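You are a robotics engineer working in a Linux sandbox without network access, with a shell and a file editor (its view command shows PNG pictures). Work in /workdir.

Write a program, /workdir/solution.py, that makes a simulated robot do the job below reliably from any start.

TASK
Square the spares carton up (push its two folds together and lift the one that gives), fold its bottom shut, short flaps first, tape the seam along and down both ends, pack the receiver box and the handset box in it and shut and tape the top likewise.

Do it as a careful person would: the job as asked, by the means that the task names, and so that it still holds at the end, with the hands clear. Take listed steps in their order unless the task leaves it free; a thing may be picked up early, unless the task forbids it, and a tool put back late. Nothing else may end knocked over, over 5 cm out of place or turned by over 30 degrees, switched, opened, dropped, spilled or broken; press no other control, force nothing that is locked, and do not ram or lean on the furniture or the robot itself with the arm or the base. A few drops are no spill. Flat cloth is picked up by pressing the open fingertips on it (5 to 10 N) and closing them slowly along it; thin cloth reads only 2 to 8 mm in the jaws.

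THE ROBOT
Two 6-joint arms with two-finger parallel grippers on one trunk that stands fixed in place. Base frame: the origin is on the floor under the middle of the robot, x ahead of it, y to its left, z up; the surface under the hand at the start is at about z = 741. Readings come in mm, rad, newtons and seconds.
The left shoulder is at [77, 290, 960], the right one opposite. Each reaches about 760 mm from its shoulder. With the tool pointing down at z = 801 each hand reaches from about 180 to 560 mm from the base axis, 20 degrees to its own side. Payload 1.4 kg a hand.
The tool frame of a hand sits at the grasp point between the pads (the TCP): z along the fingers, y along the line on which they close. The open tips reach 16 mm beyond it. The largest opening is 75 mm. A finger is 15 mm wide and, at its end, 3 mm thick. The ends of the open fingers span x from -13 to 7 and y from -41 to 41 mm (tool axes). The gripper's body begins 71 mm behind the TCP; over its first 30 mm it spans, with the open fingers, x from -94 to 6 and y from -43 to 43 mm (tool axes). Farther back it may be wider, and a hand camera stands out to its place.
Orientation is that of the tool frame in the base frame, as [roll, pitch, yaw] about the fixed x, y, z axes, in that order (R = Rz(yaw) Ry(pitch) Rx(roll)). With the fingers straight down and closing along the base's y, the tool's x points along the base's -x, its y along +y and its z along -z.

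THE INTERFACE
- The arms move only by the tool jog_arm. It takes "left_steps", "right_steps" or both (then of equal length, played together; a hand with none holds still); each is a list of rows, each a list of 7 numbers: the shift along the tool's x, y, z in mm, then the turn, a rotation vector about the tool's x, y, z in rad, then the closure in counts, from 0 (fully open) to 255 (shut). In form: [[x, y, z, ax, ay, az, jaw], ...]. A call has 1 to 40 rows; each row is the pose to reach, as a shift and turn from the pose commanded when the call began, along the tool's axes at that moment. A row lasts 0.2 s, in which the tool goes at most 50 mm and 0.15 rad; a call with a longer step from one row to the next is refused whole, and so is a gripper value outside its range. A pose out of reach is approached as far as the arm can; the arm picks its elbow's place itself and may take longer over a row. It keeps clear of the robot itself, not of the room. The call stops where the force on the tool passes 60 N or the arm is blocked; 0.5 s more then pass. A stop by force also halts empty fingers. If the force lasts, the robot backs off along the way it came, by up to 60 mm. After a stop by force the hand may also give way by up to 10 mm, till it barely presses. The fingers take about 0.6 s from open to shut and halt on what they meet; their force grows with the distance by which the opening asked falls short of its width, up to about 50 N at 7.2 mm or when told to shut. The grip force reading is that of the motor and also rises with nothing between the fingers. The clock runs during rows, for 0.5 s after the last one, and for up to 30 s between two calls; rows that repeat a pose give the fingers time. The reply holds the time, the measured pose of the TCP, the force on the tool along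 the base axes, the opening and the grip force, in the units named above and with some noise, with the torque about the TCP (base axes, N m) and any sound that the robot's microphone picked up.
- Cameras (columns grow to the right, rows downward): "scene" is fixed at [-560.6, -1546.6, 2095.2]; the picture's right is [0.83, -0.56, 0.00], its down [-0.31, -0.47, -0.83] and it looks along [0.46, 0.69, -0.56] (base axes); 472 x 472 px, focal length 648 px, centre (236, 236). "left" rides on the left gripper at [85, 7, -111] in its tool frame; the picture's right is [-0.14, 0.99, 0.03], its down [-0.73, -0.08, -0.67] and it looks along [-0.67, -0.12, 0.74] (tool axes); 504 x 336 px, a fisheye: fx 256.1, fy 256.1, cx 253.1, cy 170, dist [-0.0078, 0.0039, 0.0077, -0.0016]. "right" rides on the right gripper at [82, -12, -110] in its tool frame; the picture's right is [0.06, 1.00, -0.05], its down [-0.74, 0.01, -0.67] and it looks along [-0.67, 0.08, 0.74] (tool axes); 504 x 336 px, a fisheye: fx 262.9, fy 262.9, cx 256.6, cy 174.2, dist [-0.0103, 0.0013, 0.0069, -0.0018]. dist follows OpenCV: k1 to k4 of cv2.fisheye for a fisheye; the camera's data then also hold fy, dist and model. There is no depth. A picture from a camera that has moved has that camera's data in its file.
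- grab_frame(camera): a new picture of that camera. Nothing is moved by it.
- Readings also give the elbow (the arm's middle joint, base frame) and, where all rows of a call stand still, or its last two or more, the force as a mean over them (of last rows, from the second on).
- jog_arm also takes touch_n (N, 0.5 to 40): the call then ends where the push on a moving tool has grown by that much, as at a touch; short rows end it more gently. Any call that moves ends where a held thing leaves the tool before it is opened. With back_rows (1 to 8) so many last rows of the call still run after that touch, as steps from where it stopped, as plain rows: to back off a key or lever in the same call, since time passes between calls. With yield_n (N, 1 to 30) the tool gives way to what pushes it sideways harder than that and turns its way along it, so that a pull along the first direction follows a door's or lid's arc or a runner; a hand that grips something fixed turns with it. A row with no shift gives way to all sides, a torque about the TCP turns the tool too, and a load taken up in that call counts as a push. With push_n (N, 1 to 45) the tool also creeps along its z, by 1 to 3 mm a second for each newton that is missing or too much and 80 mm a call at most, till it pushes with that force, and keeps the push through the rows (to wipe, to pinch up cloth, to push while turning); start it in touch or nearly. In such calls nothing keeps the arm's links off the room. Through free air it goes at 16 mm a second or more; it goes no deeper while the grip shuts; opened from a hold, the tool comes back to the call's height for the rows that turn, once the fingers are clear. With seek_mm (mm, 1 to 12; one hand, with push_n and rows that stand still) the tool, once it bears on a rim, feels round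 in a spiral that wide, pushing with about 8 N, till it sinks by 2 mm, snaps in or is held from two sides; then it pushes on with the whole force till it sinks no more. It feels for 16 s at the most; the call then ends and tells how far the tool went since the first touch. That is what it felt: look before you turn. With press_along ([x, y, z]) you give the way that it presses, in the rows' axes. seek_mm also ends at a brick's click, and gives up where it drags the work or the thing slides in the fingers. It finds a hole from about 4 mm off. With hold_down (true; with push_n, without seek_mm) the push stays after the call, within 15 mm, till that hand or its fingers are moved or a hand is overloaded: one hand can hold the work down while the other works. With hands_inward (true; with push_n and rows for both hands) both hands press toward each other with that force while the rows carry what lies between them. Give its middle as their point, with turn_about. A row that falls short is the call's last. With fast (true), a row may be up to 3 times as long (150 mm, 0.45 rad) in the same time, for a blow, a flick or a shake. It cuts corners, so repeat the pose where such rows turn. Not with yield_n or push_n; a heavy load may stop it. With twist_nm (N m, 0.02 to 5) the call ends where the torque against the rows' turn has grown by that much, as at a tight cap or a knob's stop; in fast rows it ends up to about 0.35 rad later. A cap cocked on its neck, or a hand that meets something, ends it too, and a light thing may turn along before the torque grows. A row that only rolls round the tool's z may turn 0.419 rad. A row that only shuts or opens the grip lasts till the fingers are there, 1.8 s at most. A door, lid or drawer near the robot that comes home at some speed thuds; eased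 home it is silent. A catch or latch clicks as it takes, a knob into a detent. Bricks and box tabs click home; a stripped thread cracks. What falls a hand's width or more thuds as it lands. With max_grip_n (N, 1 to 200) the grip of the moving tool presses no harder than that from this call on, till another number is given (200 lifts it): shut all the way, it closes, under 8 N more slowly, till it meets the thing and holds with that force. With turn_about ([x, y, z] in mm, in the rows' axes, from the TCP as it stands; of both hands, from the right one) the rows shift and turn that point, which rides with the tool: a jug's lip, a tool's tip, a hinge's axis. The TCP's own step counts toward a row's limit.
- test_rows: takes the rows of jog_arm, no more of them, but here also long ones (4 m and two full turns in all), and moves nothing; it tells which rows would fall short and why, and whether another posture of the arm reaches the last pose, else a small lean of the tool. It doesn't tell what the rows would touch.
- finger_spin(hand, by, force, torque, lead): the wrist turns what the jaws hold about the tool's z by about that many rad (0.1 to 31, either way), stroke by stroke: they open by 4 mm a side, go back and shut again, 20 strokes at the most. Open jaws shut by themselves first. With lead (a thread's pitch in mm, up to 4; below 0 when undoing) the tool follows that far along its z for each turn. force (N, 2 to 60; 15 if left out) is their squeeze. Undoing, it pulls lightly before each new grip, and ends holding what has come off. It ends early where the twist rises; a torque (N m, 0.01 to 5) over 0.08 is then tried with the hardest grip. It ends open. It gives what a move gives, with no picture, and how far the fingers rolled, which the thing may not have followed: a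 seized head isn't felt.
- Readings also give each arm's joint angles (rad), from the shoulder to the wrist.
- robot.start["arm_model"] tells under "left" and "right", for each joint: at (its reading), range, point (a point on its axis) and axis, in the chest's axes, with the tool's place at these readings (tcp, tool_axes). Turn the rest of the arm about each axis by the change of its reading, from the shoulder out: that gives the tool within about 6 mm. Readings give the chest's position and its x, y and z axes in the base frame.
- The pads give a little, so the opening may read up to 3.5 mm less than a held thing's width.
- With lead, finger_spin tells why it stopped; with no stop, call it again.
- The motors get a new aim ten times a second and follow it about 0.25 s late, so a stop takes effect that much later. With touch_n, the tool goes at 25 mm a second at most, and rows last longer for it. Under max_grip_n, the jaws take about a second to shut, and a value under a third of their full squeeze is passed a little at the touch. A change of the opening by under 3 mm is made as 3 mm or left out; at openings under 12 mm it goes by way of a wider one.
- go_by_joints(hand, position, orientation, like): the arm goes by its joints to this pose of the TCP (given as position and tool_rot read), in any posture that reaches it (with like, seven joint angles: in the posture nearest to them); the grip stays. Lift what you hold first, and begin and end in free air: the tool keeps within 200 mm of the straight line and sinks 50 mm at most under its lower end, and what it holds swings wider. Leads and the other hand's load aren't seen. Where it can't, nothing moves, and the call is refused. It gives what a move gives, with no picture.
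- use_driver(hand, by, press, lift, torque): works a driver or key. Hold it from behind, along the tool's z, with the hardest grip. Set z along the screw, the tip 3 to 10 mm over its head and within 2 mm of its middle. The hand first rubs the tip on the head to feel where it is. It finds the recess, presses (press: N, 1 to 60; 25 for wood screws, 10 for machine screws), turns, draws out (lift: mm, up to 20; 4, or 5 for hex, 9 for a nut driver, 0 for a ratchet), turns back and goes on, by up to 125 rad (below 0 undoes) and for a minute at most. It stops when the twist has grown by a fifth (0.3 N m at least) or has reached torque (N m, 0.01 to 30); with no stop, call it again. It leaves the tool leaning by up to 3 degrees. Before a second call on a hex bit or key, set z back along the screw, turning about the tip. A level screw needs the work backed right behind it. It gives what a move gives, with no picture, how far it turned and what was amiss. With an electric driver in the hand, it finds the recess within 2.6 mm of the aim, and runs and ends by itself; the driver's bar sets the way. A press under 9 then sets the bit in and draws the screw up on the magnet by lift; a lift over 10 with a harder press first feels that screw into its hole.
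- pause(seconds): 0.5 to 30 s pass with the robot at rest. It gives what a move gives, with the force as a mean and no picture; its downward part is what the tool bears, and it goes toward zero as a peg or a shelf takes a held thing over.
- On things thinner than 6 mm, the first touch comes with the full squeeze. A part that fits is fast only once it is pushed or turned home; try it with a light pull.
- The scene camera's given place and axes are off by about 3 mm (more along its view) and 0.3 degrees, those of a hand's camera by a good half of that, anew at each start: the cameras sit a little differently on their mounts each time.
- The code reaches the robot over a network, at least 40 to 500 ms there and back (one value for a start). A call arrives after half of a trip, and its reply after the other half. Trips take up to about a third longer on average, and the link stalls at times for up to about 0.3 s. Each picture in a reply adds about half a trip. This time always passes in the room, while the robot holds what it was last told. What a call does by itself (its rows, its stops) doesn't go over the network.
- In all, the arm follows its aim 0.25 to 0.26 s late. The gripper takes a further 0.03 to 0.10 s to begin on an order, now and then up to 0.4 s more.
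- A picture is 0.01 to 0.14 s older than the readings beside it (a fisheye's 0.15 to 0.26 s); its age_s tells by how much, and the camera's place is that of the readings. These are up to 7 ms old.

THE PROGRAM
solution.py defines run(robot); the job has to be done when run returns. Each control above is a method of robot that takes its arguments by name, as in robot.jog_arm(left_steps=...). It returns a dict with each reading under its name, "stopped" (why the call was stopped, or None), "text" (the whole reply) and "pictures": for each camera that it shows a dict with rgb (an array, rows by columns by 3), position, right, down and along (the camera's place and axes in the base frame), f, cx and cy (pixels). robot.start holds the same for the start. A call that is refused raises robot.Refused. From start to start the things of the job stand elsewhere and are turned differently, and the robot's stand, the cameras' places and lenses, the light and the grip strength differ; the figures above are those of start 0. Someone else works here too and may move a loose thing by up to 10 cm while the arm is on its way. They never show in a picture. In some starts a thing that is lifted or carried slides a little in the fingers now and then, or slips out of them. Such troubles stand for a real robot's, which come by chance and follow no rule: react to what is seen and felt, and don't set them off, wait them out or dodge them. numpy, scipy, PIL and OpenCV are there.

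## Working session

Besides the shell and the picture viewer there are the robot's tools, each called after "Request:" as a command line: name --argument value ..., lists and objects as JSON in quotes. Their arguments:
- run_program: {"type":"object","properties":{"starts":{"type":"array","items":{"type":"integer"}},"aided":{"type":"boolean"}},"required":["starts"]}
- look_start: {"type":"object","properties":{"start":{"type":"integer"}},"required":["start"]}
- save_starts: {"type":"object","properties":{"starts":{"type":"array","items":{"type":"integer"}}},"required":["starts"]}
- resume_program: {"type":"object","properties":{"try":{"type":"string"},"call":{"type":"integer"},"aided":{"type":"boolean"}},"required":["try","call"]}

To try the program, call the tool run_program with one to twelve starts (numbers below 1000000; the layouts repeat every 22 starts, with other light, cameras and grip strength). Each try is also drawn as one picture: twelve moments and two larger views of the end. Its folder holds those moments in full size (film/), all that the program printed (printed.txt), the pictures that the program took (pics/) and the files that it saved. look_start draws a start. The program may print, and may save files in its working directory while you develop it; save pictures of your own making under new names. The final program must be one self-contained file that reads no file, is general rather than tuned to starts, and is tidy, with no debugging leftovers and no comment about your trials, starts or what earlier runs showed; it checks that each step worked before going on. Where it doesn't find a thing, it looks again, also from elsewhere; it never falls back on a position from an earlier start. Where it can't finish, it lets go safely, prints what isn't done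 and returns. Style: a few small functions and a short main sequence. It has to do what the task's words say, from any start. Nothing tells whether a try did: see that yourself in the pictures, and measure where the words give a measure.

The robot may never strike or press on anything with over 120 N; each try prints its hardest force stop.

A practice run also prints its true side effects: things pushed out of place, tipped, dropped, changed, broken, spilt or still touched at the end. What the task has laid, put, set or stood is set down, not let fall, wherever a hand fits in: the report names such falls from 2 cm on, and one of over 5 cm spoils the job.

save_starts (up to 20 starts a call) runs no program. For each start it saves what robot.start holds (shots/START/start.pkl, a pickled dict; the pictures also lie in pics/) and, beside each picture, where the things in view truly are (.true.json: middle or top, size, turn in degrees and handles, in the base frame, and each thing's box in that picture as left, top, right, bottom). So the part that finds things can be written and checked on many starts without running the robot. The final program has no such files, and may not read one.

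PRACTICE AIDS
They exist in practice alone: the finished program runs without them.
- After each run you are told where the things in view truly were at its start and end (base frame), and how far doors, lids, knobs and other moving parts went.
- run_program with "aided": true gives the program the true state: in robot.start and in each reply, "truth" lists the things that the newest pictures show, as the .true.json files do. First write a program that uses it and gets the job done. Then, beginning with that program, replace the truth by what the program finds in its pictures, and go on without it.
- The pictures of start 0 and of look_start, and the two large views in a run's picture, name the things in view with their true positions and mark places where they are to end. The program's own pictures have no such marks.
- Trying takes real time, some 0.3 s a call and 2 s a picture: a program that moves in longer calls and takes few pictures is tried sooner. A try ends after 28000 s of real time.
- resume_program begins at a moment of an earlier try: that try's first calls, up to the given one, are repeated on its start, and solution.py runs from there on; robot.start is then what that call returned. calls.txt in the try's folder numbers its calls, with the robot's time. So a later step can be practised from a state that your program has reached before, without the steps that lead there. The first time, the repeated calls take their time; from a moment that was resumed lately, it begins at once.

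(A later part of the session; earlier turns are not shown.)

Request:
run_program --starts '[120,121,122,123,124,125,126,127,128,129]'

```text
start 120: the program ran to its end; ended at 1467 s after 609 calls; force stops 0; side effects: none; picture: runs/103_start120/film.png
truly, at the start (base frame, mm): spares carton middle [491.0, -192.0, 737.0], turned -87.0 degrees; receiver box middle [450.0, 197.0, 755.0], turned -121.0 degrees; spares carton inside top [446.0, -194.0, 809.0], turned -87.0 degrees; handset box middle [440.0, 0.0, 751.0], turned -95.0 degrees; spares carton front bottom flap middle [404.0, -197.0, 737.0], turned to 0.0 degrees (shut 90.0, open 0.0); spares carton back bottom flap middle [412.0, -337.0, 746.0], turned to 0.0 degrees (shut 90.0, open 0.0); spares carton left bottom flap middle [406.0, -167.0, 743.0], turned to 0.0 degrees (shut 90.0, open 0.0); spares carton back wall middle [499.0, -332.0, 746.0], turned to 178.0 degrees (shut 90.0, open 0.0); spares carton left wall middle [489.0, -162.0, 743.0], turned to 2.0 degrees (shut 90.0, open 0.0); spares carton left top flap middle [571.0, -157.0, 743.0], turned to 0.0 degrees (shut 90.0, open 0.0); spares carton front top flap middle [577.0, -187.0, 737.0], turned to 0.0 degrees (shut 90.0, open 0.0); spares carton back top flap middle [585.0, -327.0, 746.0], turned to 0.0 degrees (shut 90.0, open 0.0)
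truly, at the end (base frame, mm): spares carton middle [512.0, -36.0, 788.0], turned -35.0 degrees; blue tape gun middle [580.0, -633.0, 764.0], turned 42.0 degrees
truly, parts that move: spares carton front bottom flap turns from 90 (shut) to 0 (open) degrees: 0 at the start, -0.8 to 90.4 on the way, 90 at the end; spares carton back bottom flap turns from 90 (shut) to 0 (open) degrees: 0 at the start, 0 to 90.4 on the way, 90 at the end; spares carton left bottom flap turns from 90 (shut) to 0 (open) degrees: 0 at the start, 0 to 149.8 on the way, 89.7 at the end; spares carton back wall turns from 90 (shut) to 0 (open) degrees: 178 at the start, 45 to 178 on the way, 91.2 at the end; spares carton left wall turns from 90 (shut) to 0 (open) degrees: 2 at the start, 2 to 135 on the way, 88.8 at the end; spares carton left top flap turns from 90 (shut) to 0 (open) degrees: 0 at the start, -75.1 to 146.2 on the way, 90 at the end; spares carton front top flap turns from 90 (shut) to 0 (open) degrees: 0 at the start, -11.1 to 90.3 on the way, 90.3 at the end; spares carton back top flap turns from 90 (shut) to 0 (open) degrees: 0 at the start, -12 to 90.4 on the way, 90.3 at the end
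Trouble: the fingers do not get round the receiver box.
Trouble: the tape gun has slipped in the fingers.
The carton is packed and taped.

start 121: the program ran to its end; ended at 1438 s after 585 calls; force stops 0; side effects: none; picture: runs/103_start121/film.png
truly, at the start (base frame, mm): spares carton middle [513.0, -141.0, 742.0], turned -122.0 degrees; receiver box middle [459.0, 185.0, 758.0], turned -13.0 degrees; spares carton inside top [476.0, -117.0, 813.0], turned -122.0 degrees; handset box middle [582.0, 79.0, 755.0], turned 7.0 degrees; spares carton right bottom flap middle [353.0, -241.0, 744.0], turned to -0.0 degrees (shut 90.0, open 0.0); spares carton right wall middle [423.0, -285.0, 744.0], turned to 2.0 degrees (shut 90.0, open 0.0); spares carton back bottom flap middle [366.0, -214.0, 750.0], turned to 0.0 degrees (shut 90.0, open 0.0); spares carton back wall middle [439.0, -259.0, 750.0], turned to 178.0 degrees (shut 90.0, open 0.0); spares carton right top flap middle [493.0, -329.0, 744.0], turned to -0.0 degrees (shut 90.0, open 0.0); spares carton back top flap middle [512.0, -305.0, 750.0], turned to 0.0 degrees (shut 90.0, open 0.0); blue tape gun middle [607.0, -515.0, 769.0], turned -9.0 degrees
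truly, at the end (base frame, mm): spares carton middle [510.0, -39.0, 792.0], turned -36.0 degrees; blue tape gun middle [631.0, -538.0, 769.0], turned -11.0 degrees; spares carton back wall middle [429.0, -157.0, 792.0], turned to 91.3 degrees (shut 90.0, open 0.0); spares carton right wall middle [552.0, -158.0, 792.0], turned to 88.7 degrees (shut 90.0, open 0.0); spares carton right top flap middle [523.0, -137.0, 839.0], turned to 90.3 degrees (shut 90.0, open 0.0); spares carton back top flap middle [450.0, -128.0, 843.0], turned to 90.3 degrees (shut 90.0, open 0.0); spares carton back bottom flap middle [450.0, -128.0, 742.0], turned to 90.0 degrees (shut 90.0, open 0.0); spares carton front top flap middle [490.0, -68.0, 843.0], turned to 90.4 degrees (shut 90.0, open 0.0)
truly, parts that move: spares carton right bottom flap turns from 90 (shut) to 0 (open) degrees: -0 at the start, -0 to 154.1 on the way, 89.7 at the end; spares carton right wall turns from 90 (shut) to 0 (open) degrees: 2 at the start, 2 to 135 on the way, 88.7 at the end; spares carton back bottom flap turns from 90 (shut) to 0 (open) degrees: 0 at the start, 0 to 90.4 on the way, 90 at the end; spares carton back wall turns from 90 (shut) to 0 (open) degrees: 178 at the start, 45 to 178 on the way, 91.3 at the end; spares carton right top flap turns from 90 (shut) to 0 (open) degrees: -0 at the start, -71.3 to 139.2 on the way, 90.3 at the end; spares carton back top flap turns from 90 (shut) to 0 (open) degrees: 0 at the start, -11.9 to 90.4 on the way, 90.3 at the end; spares carton front bottom flap turns from 90 (shut) to 0 (open) degrees: 0 at the start, -0.6 to 90.4 on the way, 90 at the end; spares carton left bottom flap turns from 90 (shut) to 0 (open) degrees: 0 at the start,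 0 to 149.5 on the way, 89.7 at the end
Trouble: a move was stopped.
Trouble: the tape gun has slipped in the fingers.
The carton is packed and taped.

start 122: the program ran to its end; ended at 1999 s after 718 calls; force stops 0; side effects: none; picture: runs/103_start122/film.png
truly, at the start (base frame, mm): receiver box middle [343.0, 121.0, 747.0], turned 98.0 degrees; spares carton inside top [483.0, -78.0, 804.0], turned -111.0 degrees; handset box middle [472.0, 122.0, 745.0], turned 85.0 degrees; spares carton back bottom flap middle [393.0, -194.0, 741.0], turned to 0.0 degrees (shut 90.0, open 0.0); spares carton right bottom flap middle [386.0, -223.0, 735.0], turned to -0.0 degrees (shut 90.0, open 0.0); spares carton back wall middle [474.0, -225.0, 741.0], turned to 178.0 degrees (shut 90.0, open 0.0); spares carton right wall middle [463.0, -253.0, 735.0], turned to 2.0 degrees (shut 90.0, open 0.0); spares carton front bottom flap middle [444.0, -63.0, 732.0], turned to 0.0 degrees (shut 90.0, open 0.0); spares carton left bottom flap middle [459.0, -37.0, 738.0], turned to 0.0 degrees (shut 90.0, open 0.0); spares carton back top flap middle [554.0, -256.0, 741.0], turned to 0.0 degrees (shut 90.0, open 0.0); spares carton right top flap middle [539.0, -283.0, 735.0], turned to -0.0 degrees (shut 90.0, open 0.0); spares carton left wall middle [535.0, -67.0, 738.0], turned to 2.0 degrees (shut 90.0, open 0.0); spares carton front top flap middle [605.0, -126.0, 732.0], turned to 0.0 degrees (shut 90.0, open 0.0); spares carton left top flap middle [612.0, -97.0, 738.0], turned to 0.0 degrees (shut 90.0, open 0.0); blue tape gun middle [518.0, -531.0, 759.0], turned 52.0 degrees
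truly, at the end (base frame, mm): spares carton middle [501.0, -30.0, 783.0], turned -38.0 degrees; blue tape gun middle [523.0, -532.0, 759.0], turned 54.0 degrees
truly, parts that move: spares carton back bottom flap turns from 90 (shut) to 0 (open) degrees: 0 at the start, 0 to 90.4 on the way, 90 at the end; spares carton right bottom flap turns from 90 (shut) to 0 (open) degrees: -0 at the start, -0 to 154.4 on the way, 89.7 at the end; spares carton back wall turns from 90 (shut) to 0 (open) degrees: 178 at the start, 45 to 178 on the way, 92.5 at the end; spares carton right wall turns from 90 (shut) to 0 (open) degrees: 2 at the start, 2 to 135 on the way, 87.5 at the end; spares carton front bottom flap turns from 90 (shut) to 0 (open) degrees: 0 at the start, -0.9 to 90.4 on the way, 90 at the end; spares carton left bottom flap turns from 90 (shut) to 0 (open) degrees: 0 at the start, 0 to 152.4 on the way, 89.7 at the end; spares carton back top flap turns from 90 (shut) to 0 (open) degrees: 0 at the start, -11.4 to 90.4 on the way, 90.3 at the end; spares carton right top flap turns from 90 (shut) to 0 (open) degrees: -0 at the start, -73.7 to 143.5 on the way, 90 at the end
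Trouble: the tape gun sits badly in the fingers.
Trouble: the tape gun sits badly in the fingers.
Trouble: the tape gun sits badly in the fingers.
Trouble: the tape gun has slipped in the fingers.
The carton is packed and taped.

start 123: the program ran to its end; ended at 1689 s after 576 calls; force stops 0; side effects: none; picture: runs/103_start123/film.png
truly, at the start (base frame, mm): spares carton middle [424.0, -281.0, 746.0], turned 25.0 degrees; receiver box middle [518.0, -39.0, 761.0], turned 68.0 degrees; spares carton inside top [442.0, -321.0, 817.0], turned 25.0 degrees; handset box middle [356.0, -39.0, 758.0], turned -100.0 degrees; spares carton left wall middle [396.0, -293.0, 752.0], turned to 2.0 degrees (shut 90.0, open 0.0); spares carton left bottom flap middle [431.0, -368.0, 752.0], turned to 0.0 degrees (shut 90.0, open 0.0); spares carton left top flap middle [362.0, -218.0, 752.0], turned to 0.0 degrees (shut 90.0, open 0.0); spares carton front bottom flap middle [460.0, -359.0, 746.0], turned to 0.0 degrees (shut 90.0, open 0.0); spares carton front top flap middle [388.0, -202.0, 746.0], turned to 0.0 degrees (shut 90.0, open 0.0); spares carton back wall middle [551.0, -222.0, 754.0], turned to 178.0 degrees (shut 90.0, open 0.0); spares carton back bottom flap middle [587.0, -301.0, 754.0], turned to 0.0 degrees (shut 90.0, open 0.0); spares carton back top flap middle [515.0, -144.0, 754.0], turned to 0.0 degrees (shut 90.0, open 0.0); blue tape gun middle [443.0, -619.0, 773.0], turned 30.0 degrees; spares carton right top flap middle [544.0, -135.0, 748.0], turned to -0.0 degrees (shut 90.0, open 0.0)
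truly, at the end (base frame, mm): spares carton middle [509.0, -35.0, 796.0], turned -37.0 degrees; blue tape gun middle [452.0, -623.0, 773.0], turned 31.0 degrees
truly, parts that move: spares carton left wall turns from 90 (shut) to 0 (open) degrees: 2 at the start, 2 to 135 on the way, 87.5 at the end; spares carton left bottom flap turns from 90 (shut) to 0 (open) degrees: 0 at the start, 0 to 151.4 on the way, 89.7 at the end; spares carton left top flap turns from 90 (shut) to 0 (open) degrees: 0 at the start, -80.3 to 152.3 on the way, 92.1 at the end; spares carton front bottom flap turns from 90 (shut) to 0 (open) degrees: 0 at the start, -0.9 to 90.4 on the way, 90 at the end; spares carton front top flap turns from 90 (shut) to 0 (open) degrees: 0 at the start, -10.2 to 90.4 on the way, 90.4 at the end; spares carton back wall turns from 90 (shut) to 0 (open) degrees: 178 at the start, 45 to 178 on the way, 92.5 at the end; spares carton back bottom flap turns from 90 (shut) to 0 (open) degrees: 0 at the start, -0.2 to 90.2 on the way, 90 at the end; spares carton back top flap turns from 90 (shut) to 0 (open) degrees: 0 at the start, -12.3 to 90.4 on the way, 90.3 at the end
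Trouble: a move was stopped.
Trouble: a move was stopped.
The carton is packed and taped.

start 124: the program ran to its end; ended at 1783 s after 660 calls; force stops 0; side effects: none; picture: runs/103_start124/film.png
truly, at the start (base frame, mm): spares carton middle [425.0, -78.0, 734.0], turned -108.0 degrees; receiver box middle [475.0, 101.0, 751.0], turned -59.0 degrees; spares carton inside top [383.0, -64.0, 806.0], turned -108.0 degrees; handset box middle [638.0, 96.0, 748.0], turned -160.0 degrees; spares carton back bottom flap middle [300.0, -185.0, 743.0], turned to 0.0 degrees (shut 90.0, open 0.0); spares carton front bottom flap middle [343.0, -51.0, 734.0], turned to 0.0 degrees (shut 90.0, open 0.0); spares carton left bottom flap middle [356.0, -24.0, 740.0], turned to 0.0 degrees (shut 90.0, open 0.0); spares carton right bottom flap middle [295.0, -215.0, 736.0], turned to -0.0 degrees (shut 90.0, open 0.0); spares carton back wall middle [383.0, -211.0, 743.0], turned to 178.0 degrees (shut 90.0, open 0.0); spares carton left wall middle [434.0, -49.0, 740.0], turned to 2.0 degrees (shut 90.0, open 0.0); spares carton right wall middle [373.0, -240.0, 736.0], turned to 2.0 degrees (shut 90.0, open 0.0); spares carton back top flap middle [465.0, -237.0, 743.0], turned to 0.0 degrees (shut 90.0, open 0.0); spares carton front top flap middle [507.0, -104.0, 734.0], turned to 0.0 degrees (shut 90.0, open 0.0); spares carton left top flap middle [513.0, -74.0, 740.0], turned to 0.0 degrees (shut 90.0, open 0.0)
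truly, at the end (base frame, mm): spares carton middle [508.0, -36.0, 785.0], turned -41.0 degrees
truly, parts that move: spares carton back bottom flap turns from 90 (shut) to 0 (open) degrees: 0 at the start, 0 to 90.5 on the way, 90 at the end; spares carton front bottom flap turns from 90 (shut) to 0 (open) degrees: 0 at the start, -0.4 to 90.6 on the way, 90 at the end; spares carton left bottom flap turns from 90 (shut) to 0 (open) degrees: 0 at the start, 0 to 154.4 on the way, 89.7 at the end; spares carton right bottom flap turns from 90 (shut) to 0 (open) degrees: -0 at the start, -0 to 152.7 on the way, 89.7 at the end; spares carton back wall turns from 90 (shut) to 0 (open) degrees: 178 at the start, 45 to 178 on the way, 90.7 at the end; spares carton left wall turns from 90 (shut) to 0 (open) degrees: 2 at the start, 2 to 135 on the way, 89.3 at the end; spares carton right wall turns from 90 (shut) to 0 (open) degrees: 2 at the start, 2 to 135 on the way, 89.3 at the end; spares carton back top flap turns from 90 (shut) to 0 (open) degrees: 0 at the start, -11.5 to 90.5 on the way, 90.4 at the end
Trouble: the fingers do not get round the handset box.
Trouble: the tape gun sits badly in the fingers.
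Trouble: the tape gun sits badly in the fingers.
The carton is packed and taped.

start 125: the program ran to its end; ended at 1304 s after 436 calls; force stops 0; side effects: none; picture: runs/103_start125/film.png
truly, at the start (base frame, mm): spares carton middle [449.0, -185.0, 737.0], turned -76.0 degrees; receiver box middle [375.0, 235.0, 754.0], turned 150.0 degrees; spares carton inside top [406.0, -196.0, 809.0], turned -76.0 degrees; handset box middle [457.0, 122.0, 751.0], turned 174.0 degrees; spares carton left bottom flap middle [362.0, -176.0, 743.0], turned to 0.0 degrees (shut 90.0, open 0.0); spares carton front bottom flap middle [365.0, -206.0, 737.0], turned to 0.0 degrees (shut 90.0, open 0.0); spares carton left wall middle [442.0, -156.0, 743.0], turned to 2.0 degrees (shut 90.0, open 0.0); spares carton back bottom flap middle [399.0, -342.0, 746.0], turned to 0.0 degrees (shut 90.0, open 0.0); spares carton back wall middle [483.0, -321.0, 746.0], turned to 178.0 degrees (shut 90.0, open 0.0); spares carton left top flap middle [522.0, -136.0, 743.0], turned to 0.0 degrees (shut 90.0, open 0.0); spares carton front top flap middle [533.0, -164.0, 737.0], turned to 0.0 degrees (shut 90.0, open 0.0); spares carton back top flap middle [567.0, -300.0, 746.0], turned to 0.0 degrees (shut 90.0, open 0.0); blue tape gun middle [523.0, -564.0, 764.0], turned 6.0 degrees
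truly, at the end (base frame, mm): spares carton middle [510.0, -39.0, 788.0], turned -37.0 degrees; spares carton inside top [467.0, -96.0, 743.0], turned -37.0 degrees; blue tape gun middle [526.0, -561.0, 764.0], turned 6.0 degrees; spares carton back wall middle [427.0, -156.0, 788.0], turned to 91.9 degrees (shut 90.0, open 0.0)
truly, parts that move: spares carton left bottom flap turns from 90 (shut) to 0 (open) degrees: 0 at the start, 0 to 152.3 on the way, 89.7 at the end; spares carton front bottom flap turns from 90 (shut) to 0 (open) degrees: 0 at the start, -0.7 to 90.4 on the way, 90 at the end; spares carton left wall turns from 90 (shut) to 0 (open) degrees: 2 at the start, 2 to 135 on the way, 88.1 at the end; spares carton back bottom flap turns from 90 (shut) to 0 (open) degrees: 0 at the start, 0 to 90.6 on the way, 90 at the end; spares carton back wall turns from 90 (shut) to 0 (open) degrees: 178 at the start, 45 to 178 on the way, 91.9 at the end; spares carton left top flap turns from 90 (shut) to 0 (open) degrees: 0 at the start, -75.3 to 147.3 on the way, 90.2 at the end; spares carton front top flap turns from 90 (shut) to 0 (open) degrees: 0 at the start, -9.1 to 90.3 on the way, 90.3 at the end; spares carton back top flap turns from 90 (shut) to 0 (open) degrees: 0 at the start, -12 to 90.4 on the way, 90.3 at the end
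The carton is packed and taped.

start 126: the program ran to its end; ended at 1319 s after 515 calls; force stops 0; side effects: none; picture: runs/103_start126/film.png
truly, at the start (base frame, mm): spares carton middle [378.0, -114.0, 748.0], turned -26.0 degrees; receiver box middle [277.0, 82.0, 764.0], turned 80.0 degrees; spares carton inside top [359.0, -154.0, 819.0], turned -26.0 degrees; handset box middle [429.0, 195.0, 761.0], turned -11.0 degrees; spares carton left bottom flap middle [316.0, -176.0, 754.0], turned to 0.0 degrees (shut 90.0, open 0.0); spares carton front bottom flap middle [341.0, -192.0, 748.0], turned to 0.0 degrees (shut 90.0, open 0.0); spares carton left top flap middle [387.0, -27.0, 754.0], turned to 0.0 degrees (shut 90.0, open 0.0); spares carton left wall middle [351.0, -101.0, 754.0], turned to 2.0 degrees (shut 90.0, open 0.0); spares carton front top flap middle [416.0, -36.0, 748.0], turned to 0.0 degrees (shut 90.0, open 0.0); spares carton back bottom flap middle [467.0, -252.0, 756.0], turned to 0.0 degrees (shut 90.0, open 0.0); spares carton back wall middle [505.0, -175.0, 756.0], turned to 178.0 degrees (shut 90.0, open 0.0); spares carton back top flap middle [542.0, -97.0, 756.0], turned to 0.0 degrees (shut 90.0, open 0.0)
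truly, at the end (base frame, mm): spares carton middle [509.0, -32.0, 798.0], turned -34.0 degrees; blue tape gun middle [581.0, -512.0, 775.0], turned 47.0 degrees; spares carton right wall middle [551.0, -148.0, 798.0], turned to 90.9 degrees (shut 90.0, open 0.0); spares carton right top flap middle [522.0, -128.0, 845.0], turned to 90.0 degrees (shut 90.0, open 0.0); spares carton back wall middle [426.0, -149.0, 798.0], turned to 89.1 degrees (shut 90.0, open 0.0); spares carton back top flap middle [446.0, -120.0, 849.0], turned to 90.3 degrees (shut 90.0, open 0.0)
truly, parts that move: spares carton left bottom flap turns from 90 (shut) to 0 (open) degrees: 0 at the start, 0 to 145.3 on the way, 89.7 at the end; spares carton front bottom flap turns from 90 (shut) to 0 (open) degrees: 0 at the start, -0.8 to 90.4 on the way, 90 at the end; spares carton left top flap turns from 90 (shut) to 0 (open) degrees: 0 at the start, -67.3 to 149.2 on the way, 90.1 at the end; spares carton left wall turns from 90 (shut) to 0 (open) degrees: 2 at the start, 2 to 135 on the way, 90.9 at the end; spares carton front top flap turns from 90 (shut) to 0 (open) degrees: 0 at the start, -9.2 to 90.3 on the way, 90.3 at the end; spares carton back bottom flap turns from 90 (shut) to 0 (open) degrees: 0 at the start, 0 to 90.3 on the way, 90 at the end; spares carton back wall turns from 90 (shut) to 0 (open) degrees: 178 at the start, 45 to 178 on the way, 89.1 at the end; spares carton back top flap turns from 90 (shut) to 0 (open) degrees: 0 at the start, -11 to 90.4 on the way, 90.3 at the end
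Trouble: the handset box is not in the fingers.
The carton is packed and taped.

start 127: the program ran to its end; ended at 514 s after 277 calls; force stops 0; side effects: none; picture: runs/103_start127/film.png
truly, at the start (base frame, mm): spares carton middle [468.0, -112.0, 748.0], turned -122.0 degrees; receiver box middle [656.0, 91.0, 764.0], turned 177.0 degrees; spares carton inside top [430.0, -89.0, 820.0], turned -122.0 degrees; handset box middle [401.0, 180.0, 761.0], turned 81.0 degrees; spares carton back bottom flap middle [321.0, -186.0, 757.0], turned to 0.0 degrees (shut 90.0, open 0.0); spares carton right bottom flap middle [308.0, -213.0, 750.0], turned to -0.0 degrees (shut 90.0, open 0.0); spares carton back wall middle [394.0, -231.0, 757.0], turned to 178.0 degrees (shut 90.0, open 0.0); spares carton right wall middle [378.0, -257.0, 750.0], turned to 2.0 degrees (shut 90.0, open 0.0); spares carton front bottom flap middle [394.0, -67.0, 748.0], turned to 0.0 degrees (shut 90.0, open 0.0); spares carton left bottom flap middle [413.0, -43.0, 754.0], turned to 0.0 degrees (shut 90.0, open 0.0); spares carton back top flap middle [467.0, -277.0, 757.0], turned to 0.0 degrees (shut 90.0, open 0.0); spares carton right top flap middle [448.0, -300.0, 750.0], turned to -0.0 degrees (shut 90.0, open 0.0); spares carton left wall middle [483.0, -87.0, 754.0], turned to 2.0 degrees (shut 90.0, open 0.0); spares carton front top flap middle [541.0, -158.0, 748.0], turned to 0.0 degrees (shut 90.0, open 0.0); spares carton left top flap middle [554.0, -130.0, 754.0], turned to 0.0 degrees (shut 90.0, open 0.0)
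truly, at the end (base frame, mm): spares carton middle [468.0, -112.0, 748.0], turned -122.0 degrees; receiver box middle [656.0, 91.0, 764.0], turned 177.0 degrees; spares carton inside top [430.0, -89.0, 820.0], turned -122.0 degrees; handset box middle [401.0, 180.0, 761.0], turned 81.0 degrees; spares carton left bottom flap middle [413.0, -43.0, 754.0], turned to 0.0 degrees (shut 90.0, open 0.0); spares carton front bottom flap middle [394.0, -67.0, 748.0], turned to 0.0 degrees (shut 90.0, open 0.0); spares carton left wall middle [483.0, -87.0, 754.0], turned to 2.0 degrees (shut 90.0, open 0.0); spares carton right wall middle [378.0, -257.0, 750.0], turned to 2.0 degrees (shut 90.0, open 0.0); spares carton back wall middle [394.0, -231.0, 757.0], turned to 178.0 degrees (shut 90.0, open 0.0); spares carton right bottom flap middle [308.0, -213.0, 750.0], turned to -0.0 degrees (shut 90.0, open 0.0); spares carton right top flap middle [448.0, -300.0, 750.0], turned to -0.0 degrees (shut 90.0, open 0.0); spares carton back bottom flap middle [321.0, -186.0, 757.0], turned to 0.0 degrees (shut 90.0, open 0.0); spares carton back top flap middle [467.0, -277.0, 757.0], turned to 0.0 degrees (shut 90.0, open 0.0); spares carton left top flap middle [554.0, -130.0, 754.0], turned to 0.0 degrees (shut 90.0, open 0.0); blue tape gun middle [503.0, -539.0, 775.0], turned 76.0 degrees; spares carton front top flap middle [541.0, -158.0, 748.0], turned to 0.0 degrees (shut 90.0, open 0.0)
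truly, parts that move: spares carton back bottom flap turns from 90 (shut) to 0 (open) degrees: 0 at the start, 0 to 0 on the way, 0 at the end; spares carton right bottom flap turns from 90 (shut) to 0 (open) degrees: -0 at the start, -0 to -0 on the way, -0 at the end; spares carton back wall turns from 90 (shut) to 0 (open) degrees: 178 at the start, 178 to 178 on the way, 178 at the end; spares carton right wall turns from 90 (shut) to 0 (open) degrees: 2 at the start, 2 to 2 on the way, 2 at the end; spares carton front bottom flap turns from 90 (shut) to 0 (open) degrees: 0 at the start, 0 to 0 on the way, 0 at the end; spares carton left bottom flap turns from 90 (shut) to 0 (open) degrees: 0 at the start, 0 to 0 on the way, 0 at the end; spares carton back top flap turns from 90 (shut) to 0 (open) degrees: 0 at the start, 0 to 0 on the way, 0 at the end; spares carton right top flap turns from 90 (shut) to 0 (open) degrees: -0 at the start, -0 to -0 on the way, -0 at the end
Trouble: the handset box is not where it was.
Trouble: the handset box is not where it was.
Trouble: the handset box is not where it was.
Trouble: the handset box is not where it was.
Trouble: the handset box is not where it was.
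Giving up: a step keeps failing. Not done: making room, squaring the carton up, shutting and taping the bottom, packing the boxes, shutting and taping the top, putting the tape gun back.

start 128: the program ran to its end; ended at 1129 s after 436 calls; force stops 0; side effects: none; picture: runs/103_start128/film.png
truly, at the start (base frame, mm): spares carton middle [400.0, -87.0, 737.0], turned -86.0 degrees; receiver box middle [541.0, 118.0, 754.0], turned 78.0 degrees; spares carton inside top [355.0, -90.0, 808.0], turned -86.0 degrees; handset box middle [370.0, 162.0, 751.0], turned 178.0 degrees; spares carton back bottom flap middle [322.0, -232.0, 745.0], turned to 0.0 degrees (shut 90.0, open 0.0); spares carton back wall middle [408.0, -227.0, 745.0], turned to 178.0 degrees (shut 90.0, open 0.0); spares carton front bottom flap middle [314.0, -93.0, 737.0], turned to 0.0 degrees (shut 90.0, open 0.0); spares carton left bottom flap middle [316.0, -62.0, 743.0], turned to 0.0 degrees (shut 90.0, open 0.0); spares carton left wall middle [398.0, -57.0, 743.0], turned to 2.0 degrees (shut 90.0, open 0.0); spares carton back top flap middle [494.0, -222.0, 745.0], turned to 0.0 degrees (shut 90.0, open 0.0); spares carton front top flap middle [486.0, -82.0, 737.0], turned to 0.0 degrees (shut 90.0, open 0.0); spares carton left top flap middle [480.0, -52.0, 743.0], turned to 0.0 degrees (shut 90.0, open 0.0); blue tape gun middle [558.0, -539.0, 764.0], turned 61.0 degrees
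truly, at the end (base frame, mm): spares carton middle [507.0, -33.0, 787.0], turned -36.0 degrees; blue tape gun middle [562.0, -539.0, 764.0], turned 61.0 degrees
truly, parts that move: spares carton back bottom flap turns from 90 (shut) to 0 (open) degrees: 0 at the start, 0 to 90.4 on the way, 90 at the end; spares carton back wall turns from 90 (shut) to 0 (open) degrees: 178 at the start, 45 to 178 on the way, 91.7 at the end; spares carton front bottom flap turns from 90 (shut) to 0 (open) degrees: 0 at the start, -0.6 to 90.4 on the way, 90 at the end; spares carton left bottom flap turns from 90 (shut) to 0 (open) degrees: 0 at the start, -0.2 to 146.9 on the way, 89.7 at the end; spares carton left wall turns from 90 (shut) to 0 (open) degrees: 2 at the start, 2 to 135 on the way, 88.3 at the end; spares carton back top flap turns from 90 (shut) to 0 (open) degrees: 0 at the start, -12.3 to 90.4 on the way, 90.4 at the end; spares carton front top flap turns from 90 (shut) to 0 (open) degrees: 0 at the start, -9.6 to 90.4 on the way, 90.4 at the end; spares carton left top flap turns from 90 (shut) to 0 (open) degrees: 0 at the start, -75.2 to 152.7 on the way, 92.3 at the end
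The carton is packed and taped.

start 129: the program ran to its end; ended at 1672 s after 697 calls; force stops 0; side effects: none; picture: runs/103_start129/film.png
truly, at the start (base frame, mm): spares carton middle [430.0, 17.0, 743.0], turned -74.0 degrees; receiver box middle [424.0, 266.0, 758.0], turned -47.0 degrees; spares carton inside top [387.0, 5.0, 814.0], turned -74.0 degrees; handset box middle [661.0, 218.0, 755.0], turned 143.0 degrees; spares carton front bottom flap middle [347.0, -6.0, 743.0], turned to 0.0 degrees (shut 90.0, open 0.0); spares carton left bottom flap middle [343.0, 24.0, 749.0], turned to 0.0 degrees (shut 90.0, open 0.0); spares carton back bottom flap middle [385.0, -141.0, 751.0], turned to 0.0 degrees (shut 90.0, open 0.0); spares carton right bottom flap middle [397.0, -169.0, 745.0], turned to -0.0 degrees (shut 90.0, open 0.0); spares carton left wall middle [422.0, 46.0, 749.0], turned to 2.0 degrees (shut 90.0, open 0.0); spares carton back wall middle [468.0, -118.0, 751.0], turned to 178.0 degrees (shut 90.0, open 0.0); spares carton left top flap middle [501.0, 68.0, 749.0], turned to 0.0 degrees (shut 90.0, open 0.0); spares carton right wall middle [476.0, -147.0, 745.0], turned to 2.0 degrees (shut 90.0, open 0.0); spares carton front top flap middle [513.0, 41.0, 743.0], turned to 0.0 degrees (shut 90.0, open 0.0); spares carton back top flap middle [551.0, -94.0, 751.0], turned to 0.0 degrees (shut 90.0, open 0.0); blue tape gun middle [503.0, -358.0, 770.0], turned 2.0 degrees
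truly, at the end (base frame, mm): spares carton middle [503.0, -32.0, 793.0], turned -38.0 degrees; blue tape gun middle [503.0, -356.0, 770.0], turned 2.0 degrees; spares carton back wall middle [420.0, -149.0, 793.0], turned to 92.8 degrees (shut 90.0, open 0.0); spares carton back top flap middle [442.0, -121.0, 844.0], turned to 90.3 degrees (shut 90.0, open 0.0); spares carton right top flap middle [513.0, -133.0, 840.0], turned to 90.0 degrees (shut 90.0, open 0.0); spares carton right wall middle [542.0, -153.0, 793.0], turned to 87.2 degrees (shut 90.0, open 0.0); spares carton back bottom flap middle [442.0, -121.0, 743.0], turned to 90.0 degrees (shut 90.0, open 0.0); spares carton left top flap middle [410.0, -49.0, 840.0], turned to 90.8 degrees (shut 90.0, open 0.0); spares carton front top flap middle [481.0, -60.0, 844.0], turned to 90.3 degrees (shut 90.0, open 0.0); spares carton left wall middle [381.0, -28.0, 793.0], turned to 87.2 degrees (shut 90.0, open 0.0)
truly, parts that move: spares carton front bottom flap turns from 90 (shut) to 0 (open) degrees: 0 at the start, -1.1 to 90.4 on the way, 90 at the end; spares carton left bottom flap turns from 90 (shut) to 0 (open) degrees: 0 at the start, 0 to 150.4 on the way, 89.7 at the end; spares carton back bottom flap turns from 90 (shut) to 0 (open) degrees: 0 at the start, 0 to 90.4 on the way, 90 at the end; spares carton right bottom flap turns from 90 (shut) to 0 (open) degrees: -0 at the start, -0 to 151.6 on the way, 89.7 at the end; spares carton left wall turns from 90 (shut) to 0 (open) degrees: 2 at the start, 2 to 135 on the way, 87.2 at the end; spares carton back wall turns from 90 (shut) to 0 (open) degrees: 178 at the start, 45 to 178 on the way, 92.8 at the end; spares carton left top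 flap turns from 90 (shut) to 0 (open) degrees: 0 at the start, -75 to 150.5 on the way, 90.8 at the end; spares carton right wall turns from 90 (shut) to 0 (open) degrees: 2 at the start, 2 to 135 on the way, 87.2 at the end
Trouble: the tape gun sits badly in the fingers.
Trouble: a move was stopped.
Trouble: the tape gun has slipped in the fingers.
Trouble: the tape gun sits badly in the fingers.
The carton is packed and taped.
```

```bash
cd /workdir; tail -3 /tmp/mem.log | cut -c1-200; awk '{print $2}' /tmp/mem.log | sort -n | tail -1; ls runs/103_start127 runs/103_start127/pics | head -60; sed -n 50,62p runs/103_start127/calls.txt | cut -c1-200
```

```text
3586
runs/103_start127:
calls.txt
film
film.png
pics
printed.txt
solution.py

runs/103_start127/pics:
000_left.json
000_left.png
000_right.json
000_right.png
000_scene.json
000_scene.png
004_left.json
004_left.png
006_right.json
006_right.png
008_left.json
008_left.png
009_right.json
009_right.png
012_left.json
012_left.png
013_right.json
013_right.png
016_left.json
016_left.png
017_right.json
017_right.png
020_left.json
020_left.png
021_right.json
021_right.png
023_left.json
023_left.png
024_right.json
024_right.png
027_left.json
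027_left.png
028_right.json
028_right.png
030_left.json
030_left.png
031_right.json
031_right.png
034_left.json
034_left.png
035_right.json
035_right.png
037_left.json
037_left.png
038_right.json
038_right.png
041_left.json
041_left.png
042_right.json
042_right.png
045_left.json
50 76.2 s grab_frame
51 108.5 s jog_arm
52 114.3 s jog_arm
53 114.4 s grab_frame
54 115.9 s jog_arm
55 117.7 s jog_arm
56 119.0 s jog_arm
57 120.2 s jog_arm
58 125.1 s jog_arm
59 125.3 s grab_frame
60 125.5 s grab_frame
61 129.7 s jog_arm
62 129.8 s grab_frame
```

View /workdir/runs/103_start127/film.png

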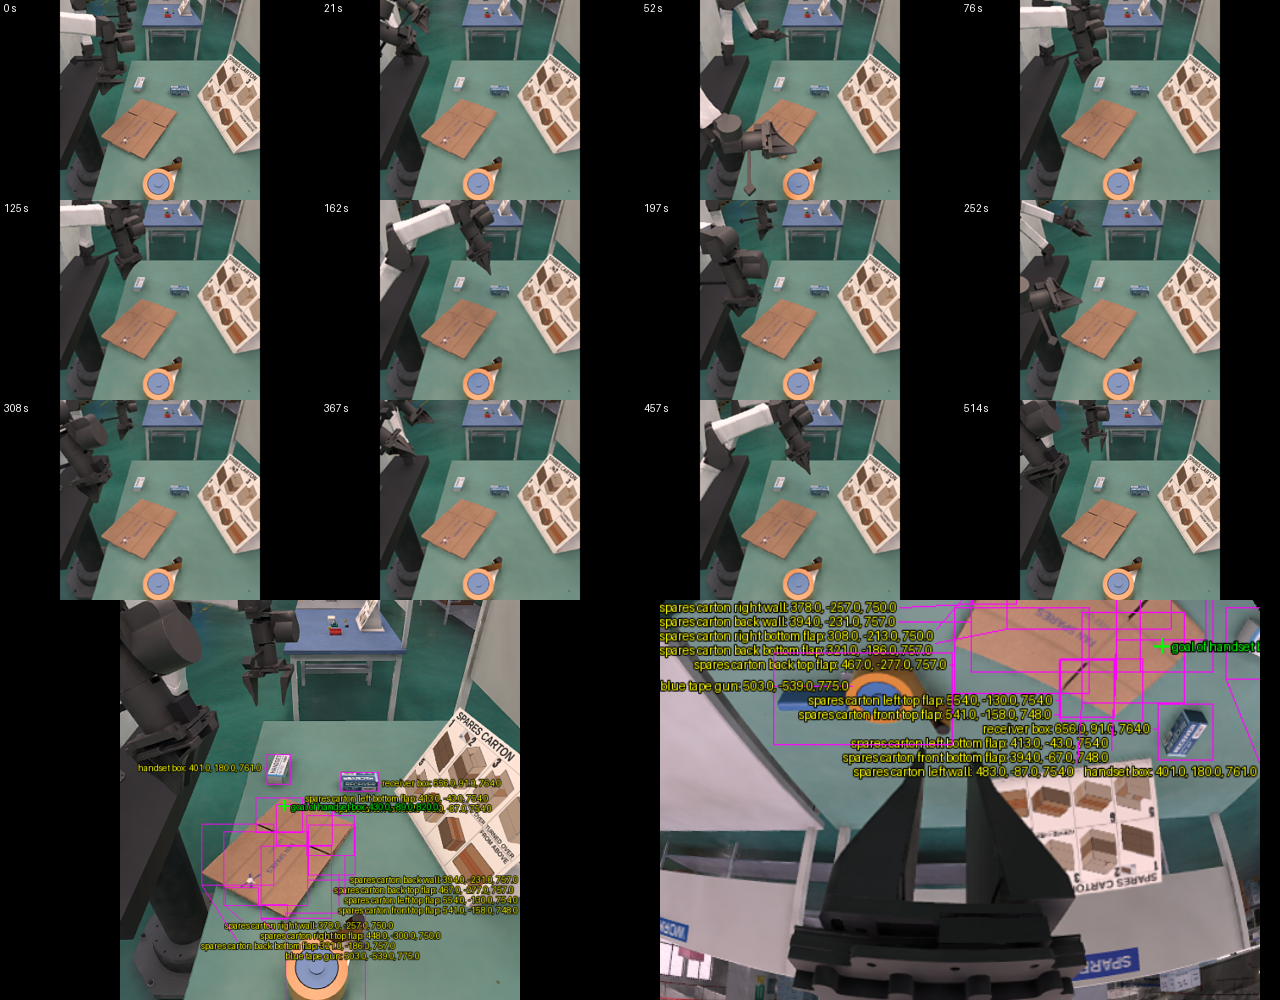

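View /workdir/runs/103_start127/pics/053_left.png

```text
The path /workdir/runs/103_start127/pics/053_left.png does not exist. Please provide a valid path.
```

```bash
cd /workdir && cat dev/lib.py dev/t37.py dev/t4.py dev/t45.py dev/t44.py; cat dev/dev.py | head -140; ls runs/103_start127/pics | sed -n 60,90p | grep png
```

```text
"""all parts as one module, for offline tests"""
import os,sys,pickle,glob,time
for _p in open('/workdir/dev/PARTS').read().split(): exec(compile(open('/workdir/dev/'+_p).read(),'/workdir/dev/'+_p,'exec'))
np.set_printoptions(precision=1,suppress=True,linewidth=220)
def save(f,rgb): cv2.imwrite(f,np.ascontiguousarray(rgb[...,::-1]))
def sheet(I,cols,f='/workdir/v/a.png'):
    I=[np.dstack([i]*3) if i.ndim==2 else i for i in I]; I=I+[0*I[0]]*(-len(I)%cols); save(f,np.vstack([np.hstack(I[i:i+cols]) for i in range(0,len(I),cols)]).astype(np.uint8))
class _U(pickle.Unpickler):
    def persistent_load(s, n): return globals()[n]
def kept(f): return _U(open(glob.glob(f if f[0]=='/' else '/workdir/runs/'+f)[0],'rb')).load()
import io
def rundir(run): return sorted(glob.glob(f'/workdir/runs/{run}*'))[0]
def rig_at(run,n,_c={}):
    d=rundir(run)
    if d not in _c: _c[d]=pickle.load(open(d+'/states.pkl','rb'))
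    return _U(io.BytesIO(_c[d][n])).load()
def views_of(run):
    """{call: View} with .T (truth so far) and .rig"""
    d=rundir(run); out={}; T={}; files={s:[f for f in sorted(glob.glob(f'{d}/pics/*_{s}.png'),key=lambda f:int(f.split('/')[-1].split('_')[0]))] for s in('left','right')}
    rec=pickle.load(open(d+'/rec.pkl','rb'))
    for s in files: k=sum(s in p for *_,p in rec); files[s]=files[s][len(files[s])-k:]
    for n,name,r,p in rec:
        T={**T,**{t['name']:t for t in r.get('truth',[])}}
        for s in files:
            if s in p:
                p[s]['rgb']=cv2.imread(files[s].pop(0))[...,::-1].copy(); rig=rig_at(run,n)
                rig.robot=type('F',(),dict(grab_frame=lambda self,camera:dict(pictures=p)))(); v=out[n]=View(getattr(rig,s)); v.T=T; rig.robot=None; v.rig=rig
    return out
def surveyed(run,n=None):
    """calibrated survey views, truth, rig"""
    V=views_of(run); vs=list(V.values())[:2*len(SURVEY)]; rig=rig_at(run,n or list(V)[2*len(SURVEY)-1]+1)
    for v in vs: v.correct(getattr(rig,v.side))
    return vs,vs[-1].T,rig
"""search only, on surveyed runs"""
exec(open('/workdir/dev/lib.py').read())
from multiprocessing import Pool
def f(s):
 try:
  views,T,rig=surveyed(s)
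  rig.things=carton,gun,a,b=[Thing(rig,"carton","card",cuboid(340,241,9)),Thing(rig,"tape gun","blue",HANDLE_AND_HUB,ROLL_AND_NOSE),Thing(rig,"box","box",cuboid(*BOX)),Thing(rig,"box","box",cuboid(*BOX))]
  for t in rig.things: t.search(views)
  H=rig.carton.home; g=T['blue tape gun']; d=lambda t,c:round(np.linalg.norm((t.p-c)[:2]))
  o=f"{s[:3]}:{s[9:]} {d(carton,H)}/{wrap(carton.yaw-H[2],180):.0f} {abs(gun.p-rig.gun.home)[:2].max():.0f}/{wrap(gun.yaw-rig.gun.home[2]):.0f} "+' '.join(str(min(d(x,T[n]['centre']) for x in(a,b))) for n in('receiver box','handset box'))
 except Exception as e: o=s+repr(e)
 print(o,end=' | ',flush=True)
R=[os.path.basename(d) for d in sorted(glob.glob('/workdir/runs/09[457]_*'))]
Pool(2,maxtasksperchild=1).map(f,R,chunksize=1)
sys.exit(); V=views_of('097_start95'); vs=[V[k] for k in V if 72<k<122]; rig=rig_at('097_start95',121); b=rig.boxes[1]; b.search(vs); print(b.spot,measure(rig,b,vs),b.spot,np.ptp(b.solids[0],axis=0),b.clarity, vs[-1].T['handset box'])
"""find_things offline on surveyed runs; errors after removing the frame's rigid offset"""
exec(open('/workdir/dev/lib.py').read())
from multiprocessing import Pool
def f(s):
  global survey
  views,T,rig=surveyed(s); survey=lambda r:views; rig.things=[]
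  t0=time.time(); find_things(rig); o=[s,'dz',round(rig.table-T['handset box']['foot_top_z'][0],1)]
  t=T['spares carton']; T['c']=dict(centre=t['centre']+70*heading(t['yaw']),yaw=t['yaw'])
  N=('c','blue tape gun','receiver box','handset box'); th=[rig.carton,rig.gun,*rig.boxes]
  a=np.array([t.p[0]+1j*t.p[1] for t in th]); b=np.array([T[n]['centre'][0]+1j*T[n]['centre'][1] for n in N]); a-=a.mean(); b-=b.mean(); r=np.angle((a*b.conj()).sum()); e=a-b*np.exp(1j*r)
  for t,n,e in zip(th,N,e):
    o+=['|',n[:3],np.round([e.real,e.imag]),round(wrap(t.yaw-np.degrees(r)-T[n]['yaw'],180 if 'box' in n else 360),1),round(t.clarity,2),(np.ptp(t.solids[0],axis=0)-T[n]['size']).round() if 'box' in n else '']
  for b in sorted(rig.boxes,key=lambda b:-b.p[1]):
    w=free_spot(rig,b,BETWEEN_HANDS); b.put_at(free_spot(rig,b,PARKING)); o+=['P',w[:2],b.p[:2],round(rig.left.room(Aim(b.at(*b.grip),pointing(0,10),0)))]
  print(*o,flush=True)
Pool(2).map(f,sys.argv[1:])
exec(open('/workdir/dev/lib.py').read())
rig,vs=pickle.load(open('/workdir/v/098_start103.pk','rb')); gun=rig.gun; h=rig.right
for spot in ((475,-540,48),(500,-520,58),(520,-520,58),(560,-520,62)):
  for roll in (90,180,270):
    o=[]
    for half in (0,180):
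      for lean in (10,40):
        gun.lay(roll); on=gun.R.T@pointing(0,lean,half); gun.lay(roll-90); gun.put_at(spot)
        a=Aim(gun.at(*gun.grip)+16*Z,turn(Z,gun.yaw)@turn(X,16)@gun.R@on,64,at=0*Z); o+=[[round(h.room(x)) for x in (a,a.back(45),a.shifted(70*Z))],round(looking_at(h,a).p[2]-rig.table)]
    print(spot,roll,*o,h.joints(a).round(),within_reach(h,gun,gun.spot))
exec(open('/workdir/dev/lib.py').read())
from multiprocessing import Pool
def f(s):
    rig,vs=pickle.load(open(f'/workdir/v/{s}.pk','rb')); g=vs[-1].T['blue tape gun']; gun=rig.gun; o=[s,g['handles'],g['yaw'],g['tilt']]
    for roll in GUN_RESTS:
        t0=time.time(); gun.lay(roll); gun.search(vs); ok=measure(rig,gun,vs)
        c=[fit(vs,lambda v:np.maximum(rig.colours.blue(v),rig.colours.card(v)),lambda *x:placed(S,*x),[*gun.p,gun.yaw],sp)[1] for S,sp in (([gun.rest[0]],[1]*4),([gun.solids[0],gun.rest[0]],[1]*4),([gun.solids[0],gun.rest[0]],[25,25,1,20]))]
        o+=['\n   ',roll,ok,(gun.at(*gun.grip)-44*heading(gun.yaw)).round(),round(gun.yaw),round(gun.clarity,2),*np.round(c,2),round(time.time()-t0)]
    print(*o,flush=True)
Pool(2,maxtasksperchild=1).map(f,sys.argv[1:],chunksize=1)


# ---------------- dev only ----------------
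import pickle, base64, builtins, traceback
np.set_printoptions(precision=1, suppress=True, linewidth=250)
_f = open('log.txt', 'w')
def log(*a): _f.write(' '.join(map(str, a)) + '\n'); _f.flush()
def _short(n): return n.replace('spares carton', 'c').replace(' flap', '').replace(' bottom', 'B').replace(' top', 'T').replace(' wall','W').replace('c ','').replace('front','f').replace('back','b').replace('left','l').replace('right','r')
def felt(self):
    joints = self.joints(self.aim)
    per_newton = np.transpose([give(self.shoulder, joints, self.aim.tip, axis) for axis in (X, Y, Z)])
    return self.aim.push + np.linalg.lstsq(per_newton, joints - self.joints_now(), rcond=None)[0]
Hand.felt = felt
def print(*a): log("PRINT", *a)
class Spy:
    def __init__(s, robot, n=0):
        s.r, s.n, s.start, s.Refused, s.rig = robot, n, robot.start, robot.Refused, None
        s.T = {t['name']: t for t in robot.start.get('truth', [])}; s.states = {}; s.rec = []
    def __getattr__(s, name):
        def call(**kw):
            r = getattr(s.r, name)(**kw); s.n += 1
            s.T.update({t['name']: t for t in r.get('truth', [])})
            s.rec.append((s.n, name, {k: v for k, v in r.items() if k != 'pictures'}, {c: {k: v for k, v in p.items() if k != 'rgb'} for c, p in r.get('pictures', {}).items()}))
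            who = [f.name for f in traceback.extract_stack()[:-1] if f.name not in ('play', 'move', 'swing', '__init__', '<listcomp>', 'look', 'grasp', 'stroke')][-1]
            o = [f'#{s.n} {who[:12]}', kw.get('camera', '%.0f' % r.get('time', 0))]
            if s.rig is not None:
                if 'left_position' in r:
                    s.rig.state = r
                    for h in (s.rig.left, s.rig.right):
                        if h.side + '_steps' in kw:
                            a = h.now(); o += [h.side[0].upper(), h.aim.tip.round(), 'e', (a.tip - h.aim.tip).round().astype(int), 'w%.0f' % h.width()] + (['f', h.felt().round().astype(int)] if abs(h.felt()).max() > 2 else [])
                s.snap()
            ex = ' | '.join(l for l in r['text'].split('\n') if not l.startswith(('time:', 'left_', 'right_', 'chest ', 'right joints allow', 'left joints allow', 'taken')))
            if ex: o += ['TEXT', ex]
            if name != 'grab_frame': log(*o)
            t = sorted(f"{_short(t['name'])}={t['now']:.0f}" for t in r.get('truth', []) if 'now' in t and abs(t['now']) > 2 and not (abs(t['now'] - 90) < 1 and 'top' not in t['name']) and 'back wall' not in t['name'])
            t += [f"{t['name'][:3]}{[int(x) for x in t['centre']]}y{t.get('yaw',0):.0f}t{t.get('tilt','')}" for t in r.get('truth', []) if t['name'] in SHOW]
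            if t and t != s.__dict__.get('_t'): log('        ', *t); s._t = t
            return r
        return call
    def snap(s):
        rig = s.rig; robot, state = rig.robot, rig.state
        rig.robot, rig.state = None, {k: v for k, v in state.items() if k not in ('pictures', 'truth', 'text')}
        s.states[s.n] = _dumps(rig); rig.robot, rig.state = robot, state
SHOW = ['spares carton']
import io
class _P(pickle.Pickler):
    def persistent_id(s, o):
        return o.__name__ if isinstance(o, type) and globals().get(o.__name__) is o and o.__module__ == __name__ else None
class _U(pickle.Unpickler):
    def persistent_load(s, n): return globals()[n]
def _dumps(o):
    b = io.BytesIO(); _P(b).dump(o); return b.getvalue()
def keep(name, o): open(name + '.pk', 'wb').write(_dumps(o))
def run(robot):
    spy = Spy(robot, RESUME_N)
    try:
        if RESUME:
            rig = _U(io.BytesIO(base64.b64decode(RESUME))).load(); rig.robot = spy
        else:
            rig = Rig(spy)
        spy.rig = rig
        main(rig)
    except Exception:
        log(traceback.format_exc())
    if spy.rig is not None: spy.snap()
    pickle.dump(spy.states, open('states.pkl', 'wb')); pickle.dump(spy.rec, open('rec.pkl', 'wb'))
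def true_carton(T):
    """centre of the walls' box and yaw from the truth"""
    W = [T.get('spares carton' + n) for n in (' left wall', ' right wall')]
    a, b = (np.array(w['centre']) for w in W); return (a + b) / 2, bearing(b - a)
def report(rig, thing):
    T = rig.robot.T
    try:
        if thing.name == 'carton': c, yaw = true_carton(T)
        else: t = T[thing.name.replace('tape', 'blue tape')]; c, yaw = t['centre'], t['yaw']
        log('   SEEN', thing.name, thing.p[:2], '%.1f' % thing.yaw, 'err', (thing.p - c)[:2], '%.1f' % wrap(thing.yaw - yaw, 180), 'clarity %.2f' % thing.clarity)
    except (KeyError, TypeError): log('   SEEN', thing.name, thing.p[:2], '%.1f' % thing.yaw, 'clarity %.2f' % thing.clarity)
_locate = Thing.locate
def _loc(self, views, within=(30, 30, 15), shape=None, sizes=(), spread=()):
    if DRY:
        if shape: self.solids = shape(*sizes)
        return list(sizes)
    r = _locate(self, views, within, shape, sizes, spread); report(self.rig, self)
    if r: log('   SIZES', np.array(r))
    if len(views) < 5:
        I = []
        for v in views:
            im = v.rgb.copy()
            for s in placed(self.solids, *self.p, self.yaw):
                P = np.vstack([np.linspace(a, b, 12) for a in s for b in s])
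                cv2.polylines(im, [cv2.convexHull(np.int32(v.pixels(P) * 16))], True, (255, 0, 0), 1, cv2.LINE_AA, 4)
            I.append(im)
        cv2.imwrite('fit_%03d.png' % self.rig.robot.n, np.hstack(I)[..., ::-1])
    return r
Thing.locate = _loc
DRY = False
_check = check
def check(holds, trouble):
    if not DRY: _check(holds, trouble)
def peek(rig, c='scene'): rig.robot.grab_frame(camera=c)
def tr(rig):
    if DRY or not rig.robot.T: return
    t = rig.robot.T['blue tape gun']; c = np.array(t['centre']); h = np.array(t['handles'][0]) - c; a = rig.right.now()
    G = a.R @ HAND_ON_GUN.T; e = np.cross(unit(G @ [-94, -17, 0]), unit(h)); p = c + spin(e) @ G @ [142, -51, 0]
    t = rig.robot.T['spares carton']; C = turn(Z, t['yaw'])
    log('   ROLLER in carton', ((p - t['centre']) @ C - 70 * Y * (1 if t['centre'][2] > 825 else -1))[:2].round(), 'z %.0f' % (p[2] - t['centre'][2] - 53), 'in gun', ((p - a.p) @ G - ROLLER + GUN_GRIP).round())
TROUBLES = [7]
def print(*a):
    log("PRINT", *a)
    log('WHERE', *[f'{f.name}:{f.line[:60]}' for f in traceback.extract_tb(__import__('sys').exc_info()[2]) if f.name not in ("check", "move", "play")][1:])
    TROUBLES[0] -= 1
    if TROUBLES[0] < 0: raise RuntimeError('enough')
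_let_go = let_go
def let_go(rig): peek(rig); _let_go(rig)
_rih = seat_of_gun
def seat_of_gun(rig):
    if DRY: return 0 * Z
    r = _rih(rig); log('   SEAT', r); return r
def job(rig, first=0):
    for name in list(JOB)[first:]:
        log('==', name); JOB[name](rig)
    peek(rig); log('DONE', resource.getrusage(0).ru_maxrss // 1024, 'MB')
LAYOUTS = [[463, -87], [530, -70], [493, -110], [496, -247], [360, -103], [544, -252], [492, -257], [390, -77], [463, -204], [450, -85], [491, -192], [513, -141], [524, -95], [424, -281], [425, -78], [449, -185], [378, -114], [468, -112], [400, -87], [430, 17], [493, -108], [469, -154]]
def layout(rig):
    c = [t['centre'][:2] for t in rig.robot.start.get('truth', []) if t['name'] == 'spares carton']
    return np.linalg.norm(np.subtract(LAYOUTS, c), axis=1).argmin() if c else None
def inject(trouble, nth=1):
    """make the nth check with this text fail"""
    global check
    old, seen = check, []
    def check(holds, text):
        if trouble in text: seen.append(1)
        old(holds and not (trouble in text and len(seen) == nth), text)
import faulthandler, resource
faulthandler.enable(open('fault.txt', 'w'))
_find_gun = find_gun
def find_gun(rig, views): _find_gun(rig, views); log('   ROLL', rig.gun.roll, rig.gun.spot)
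052_left.png
053_right.png
055_left.png
056_right.png
059_left.png
060_right.png
065_left.png
072_left.png
073_right.png
075_left.png
076_right.png
079_left.png
080_right.png
082_left.png
083_right.png
086_left.png
```

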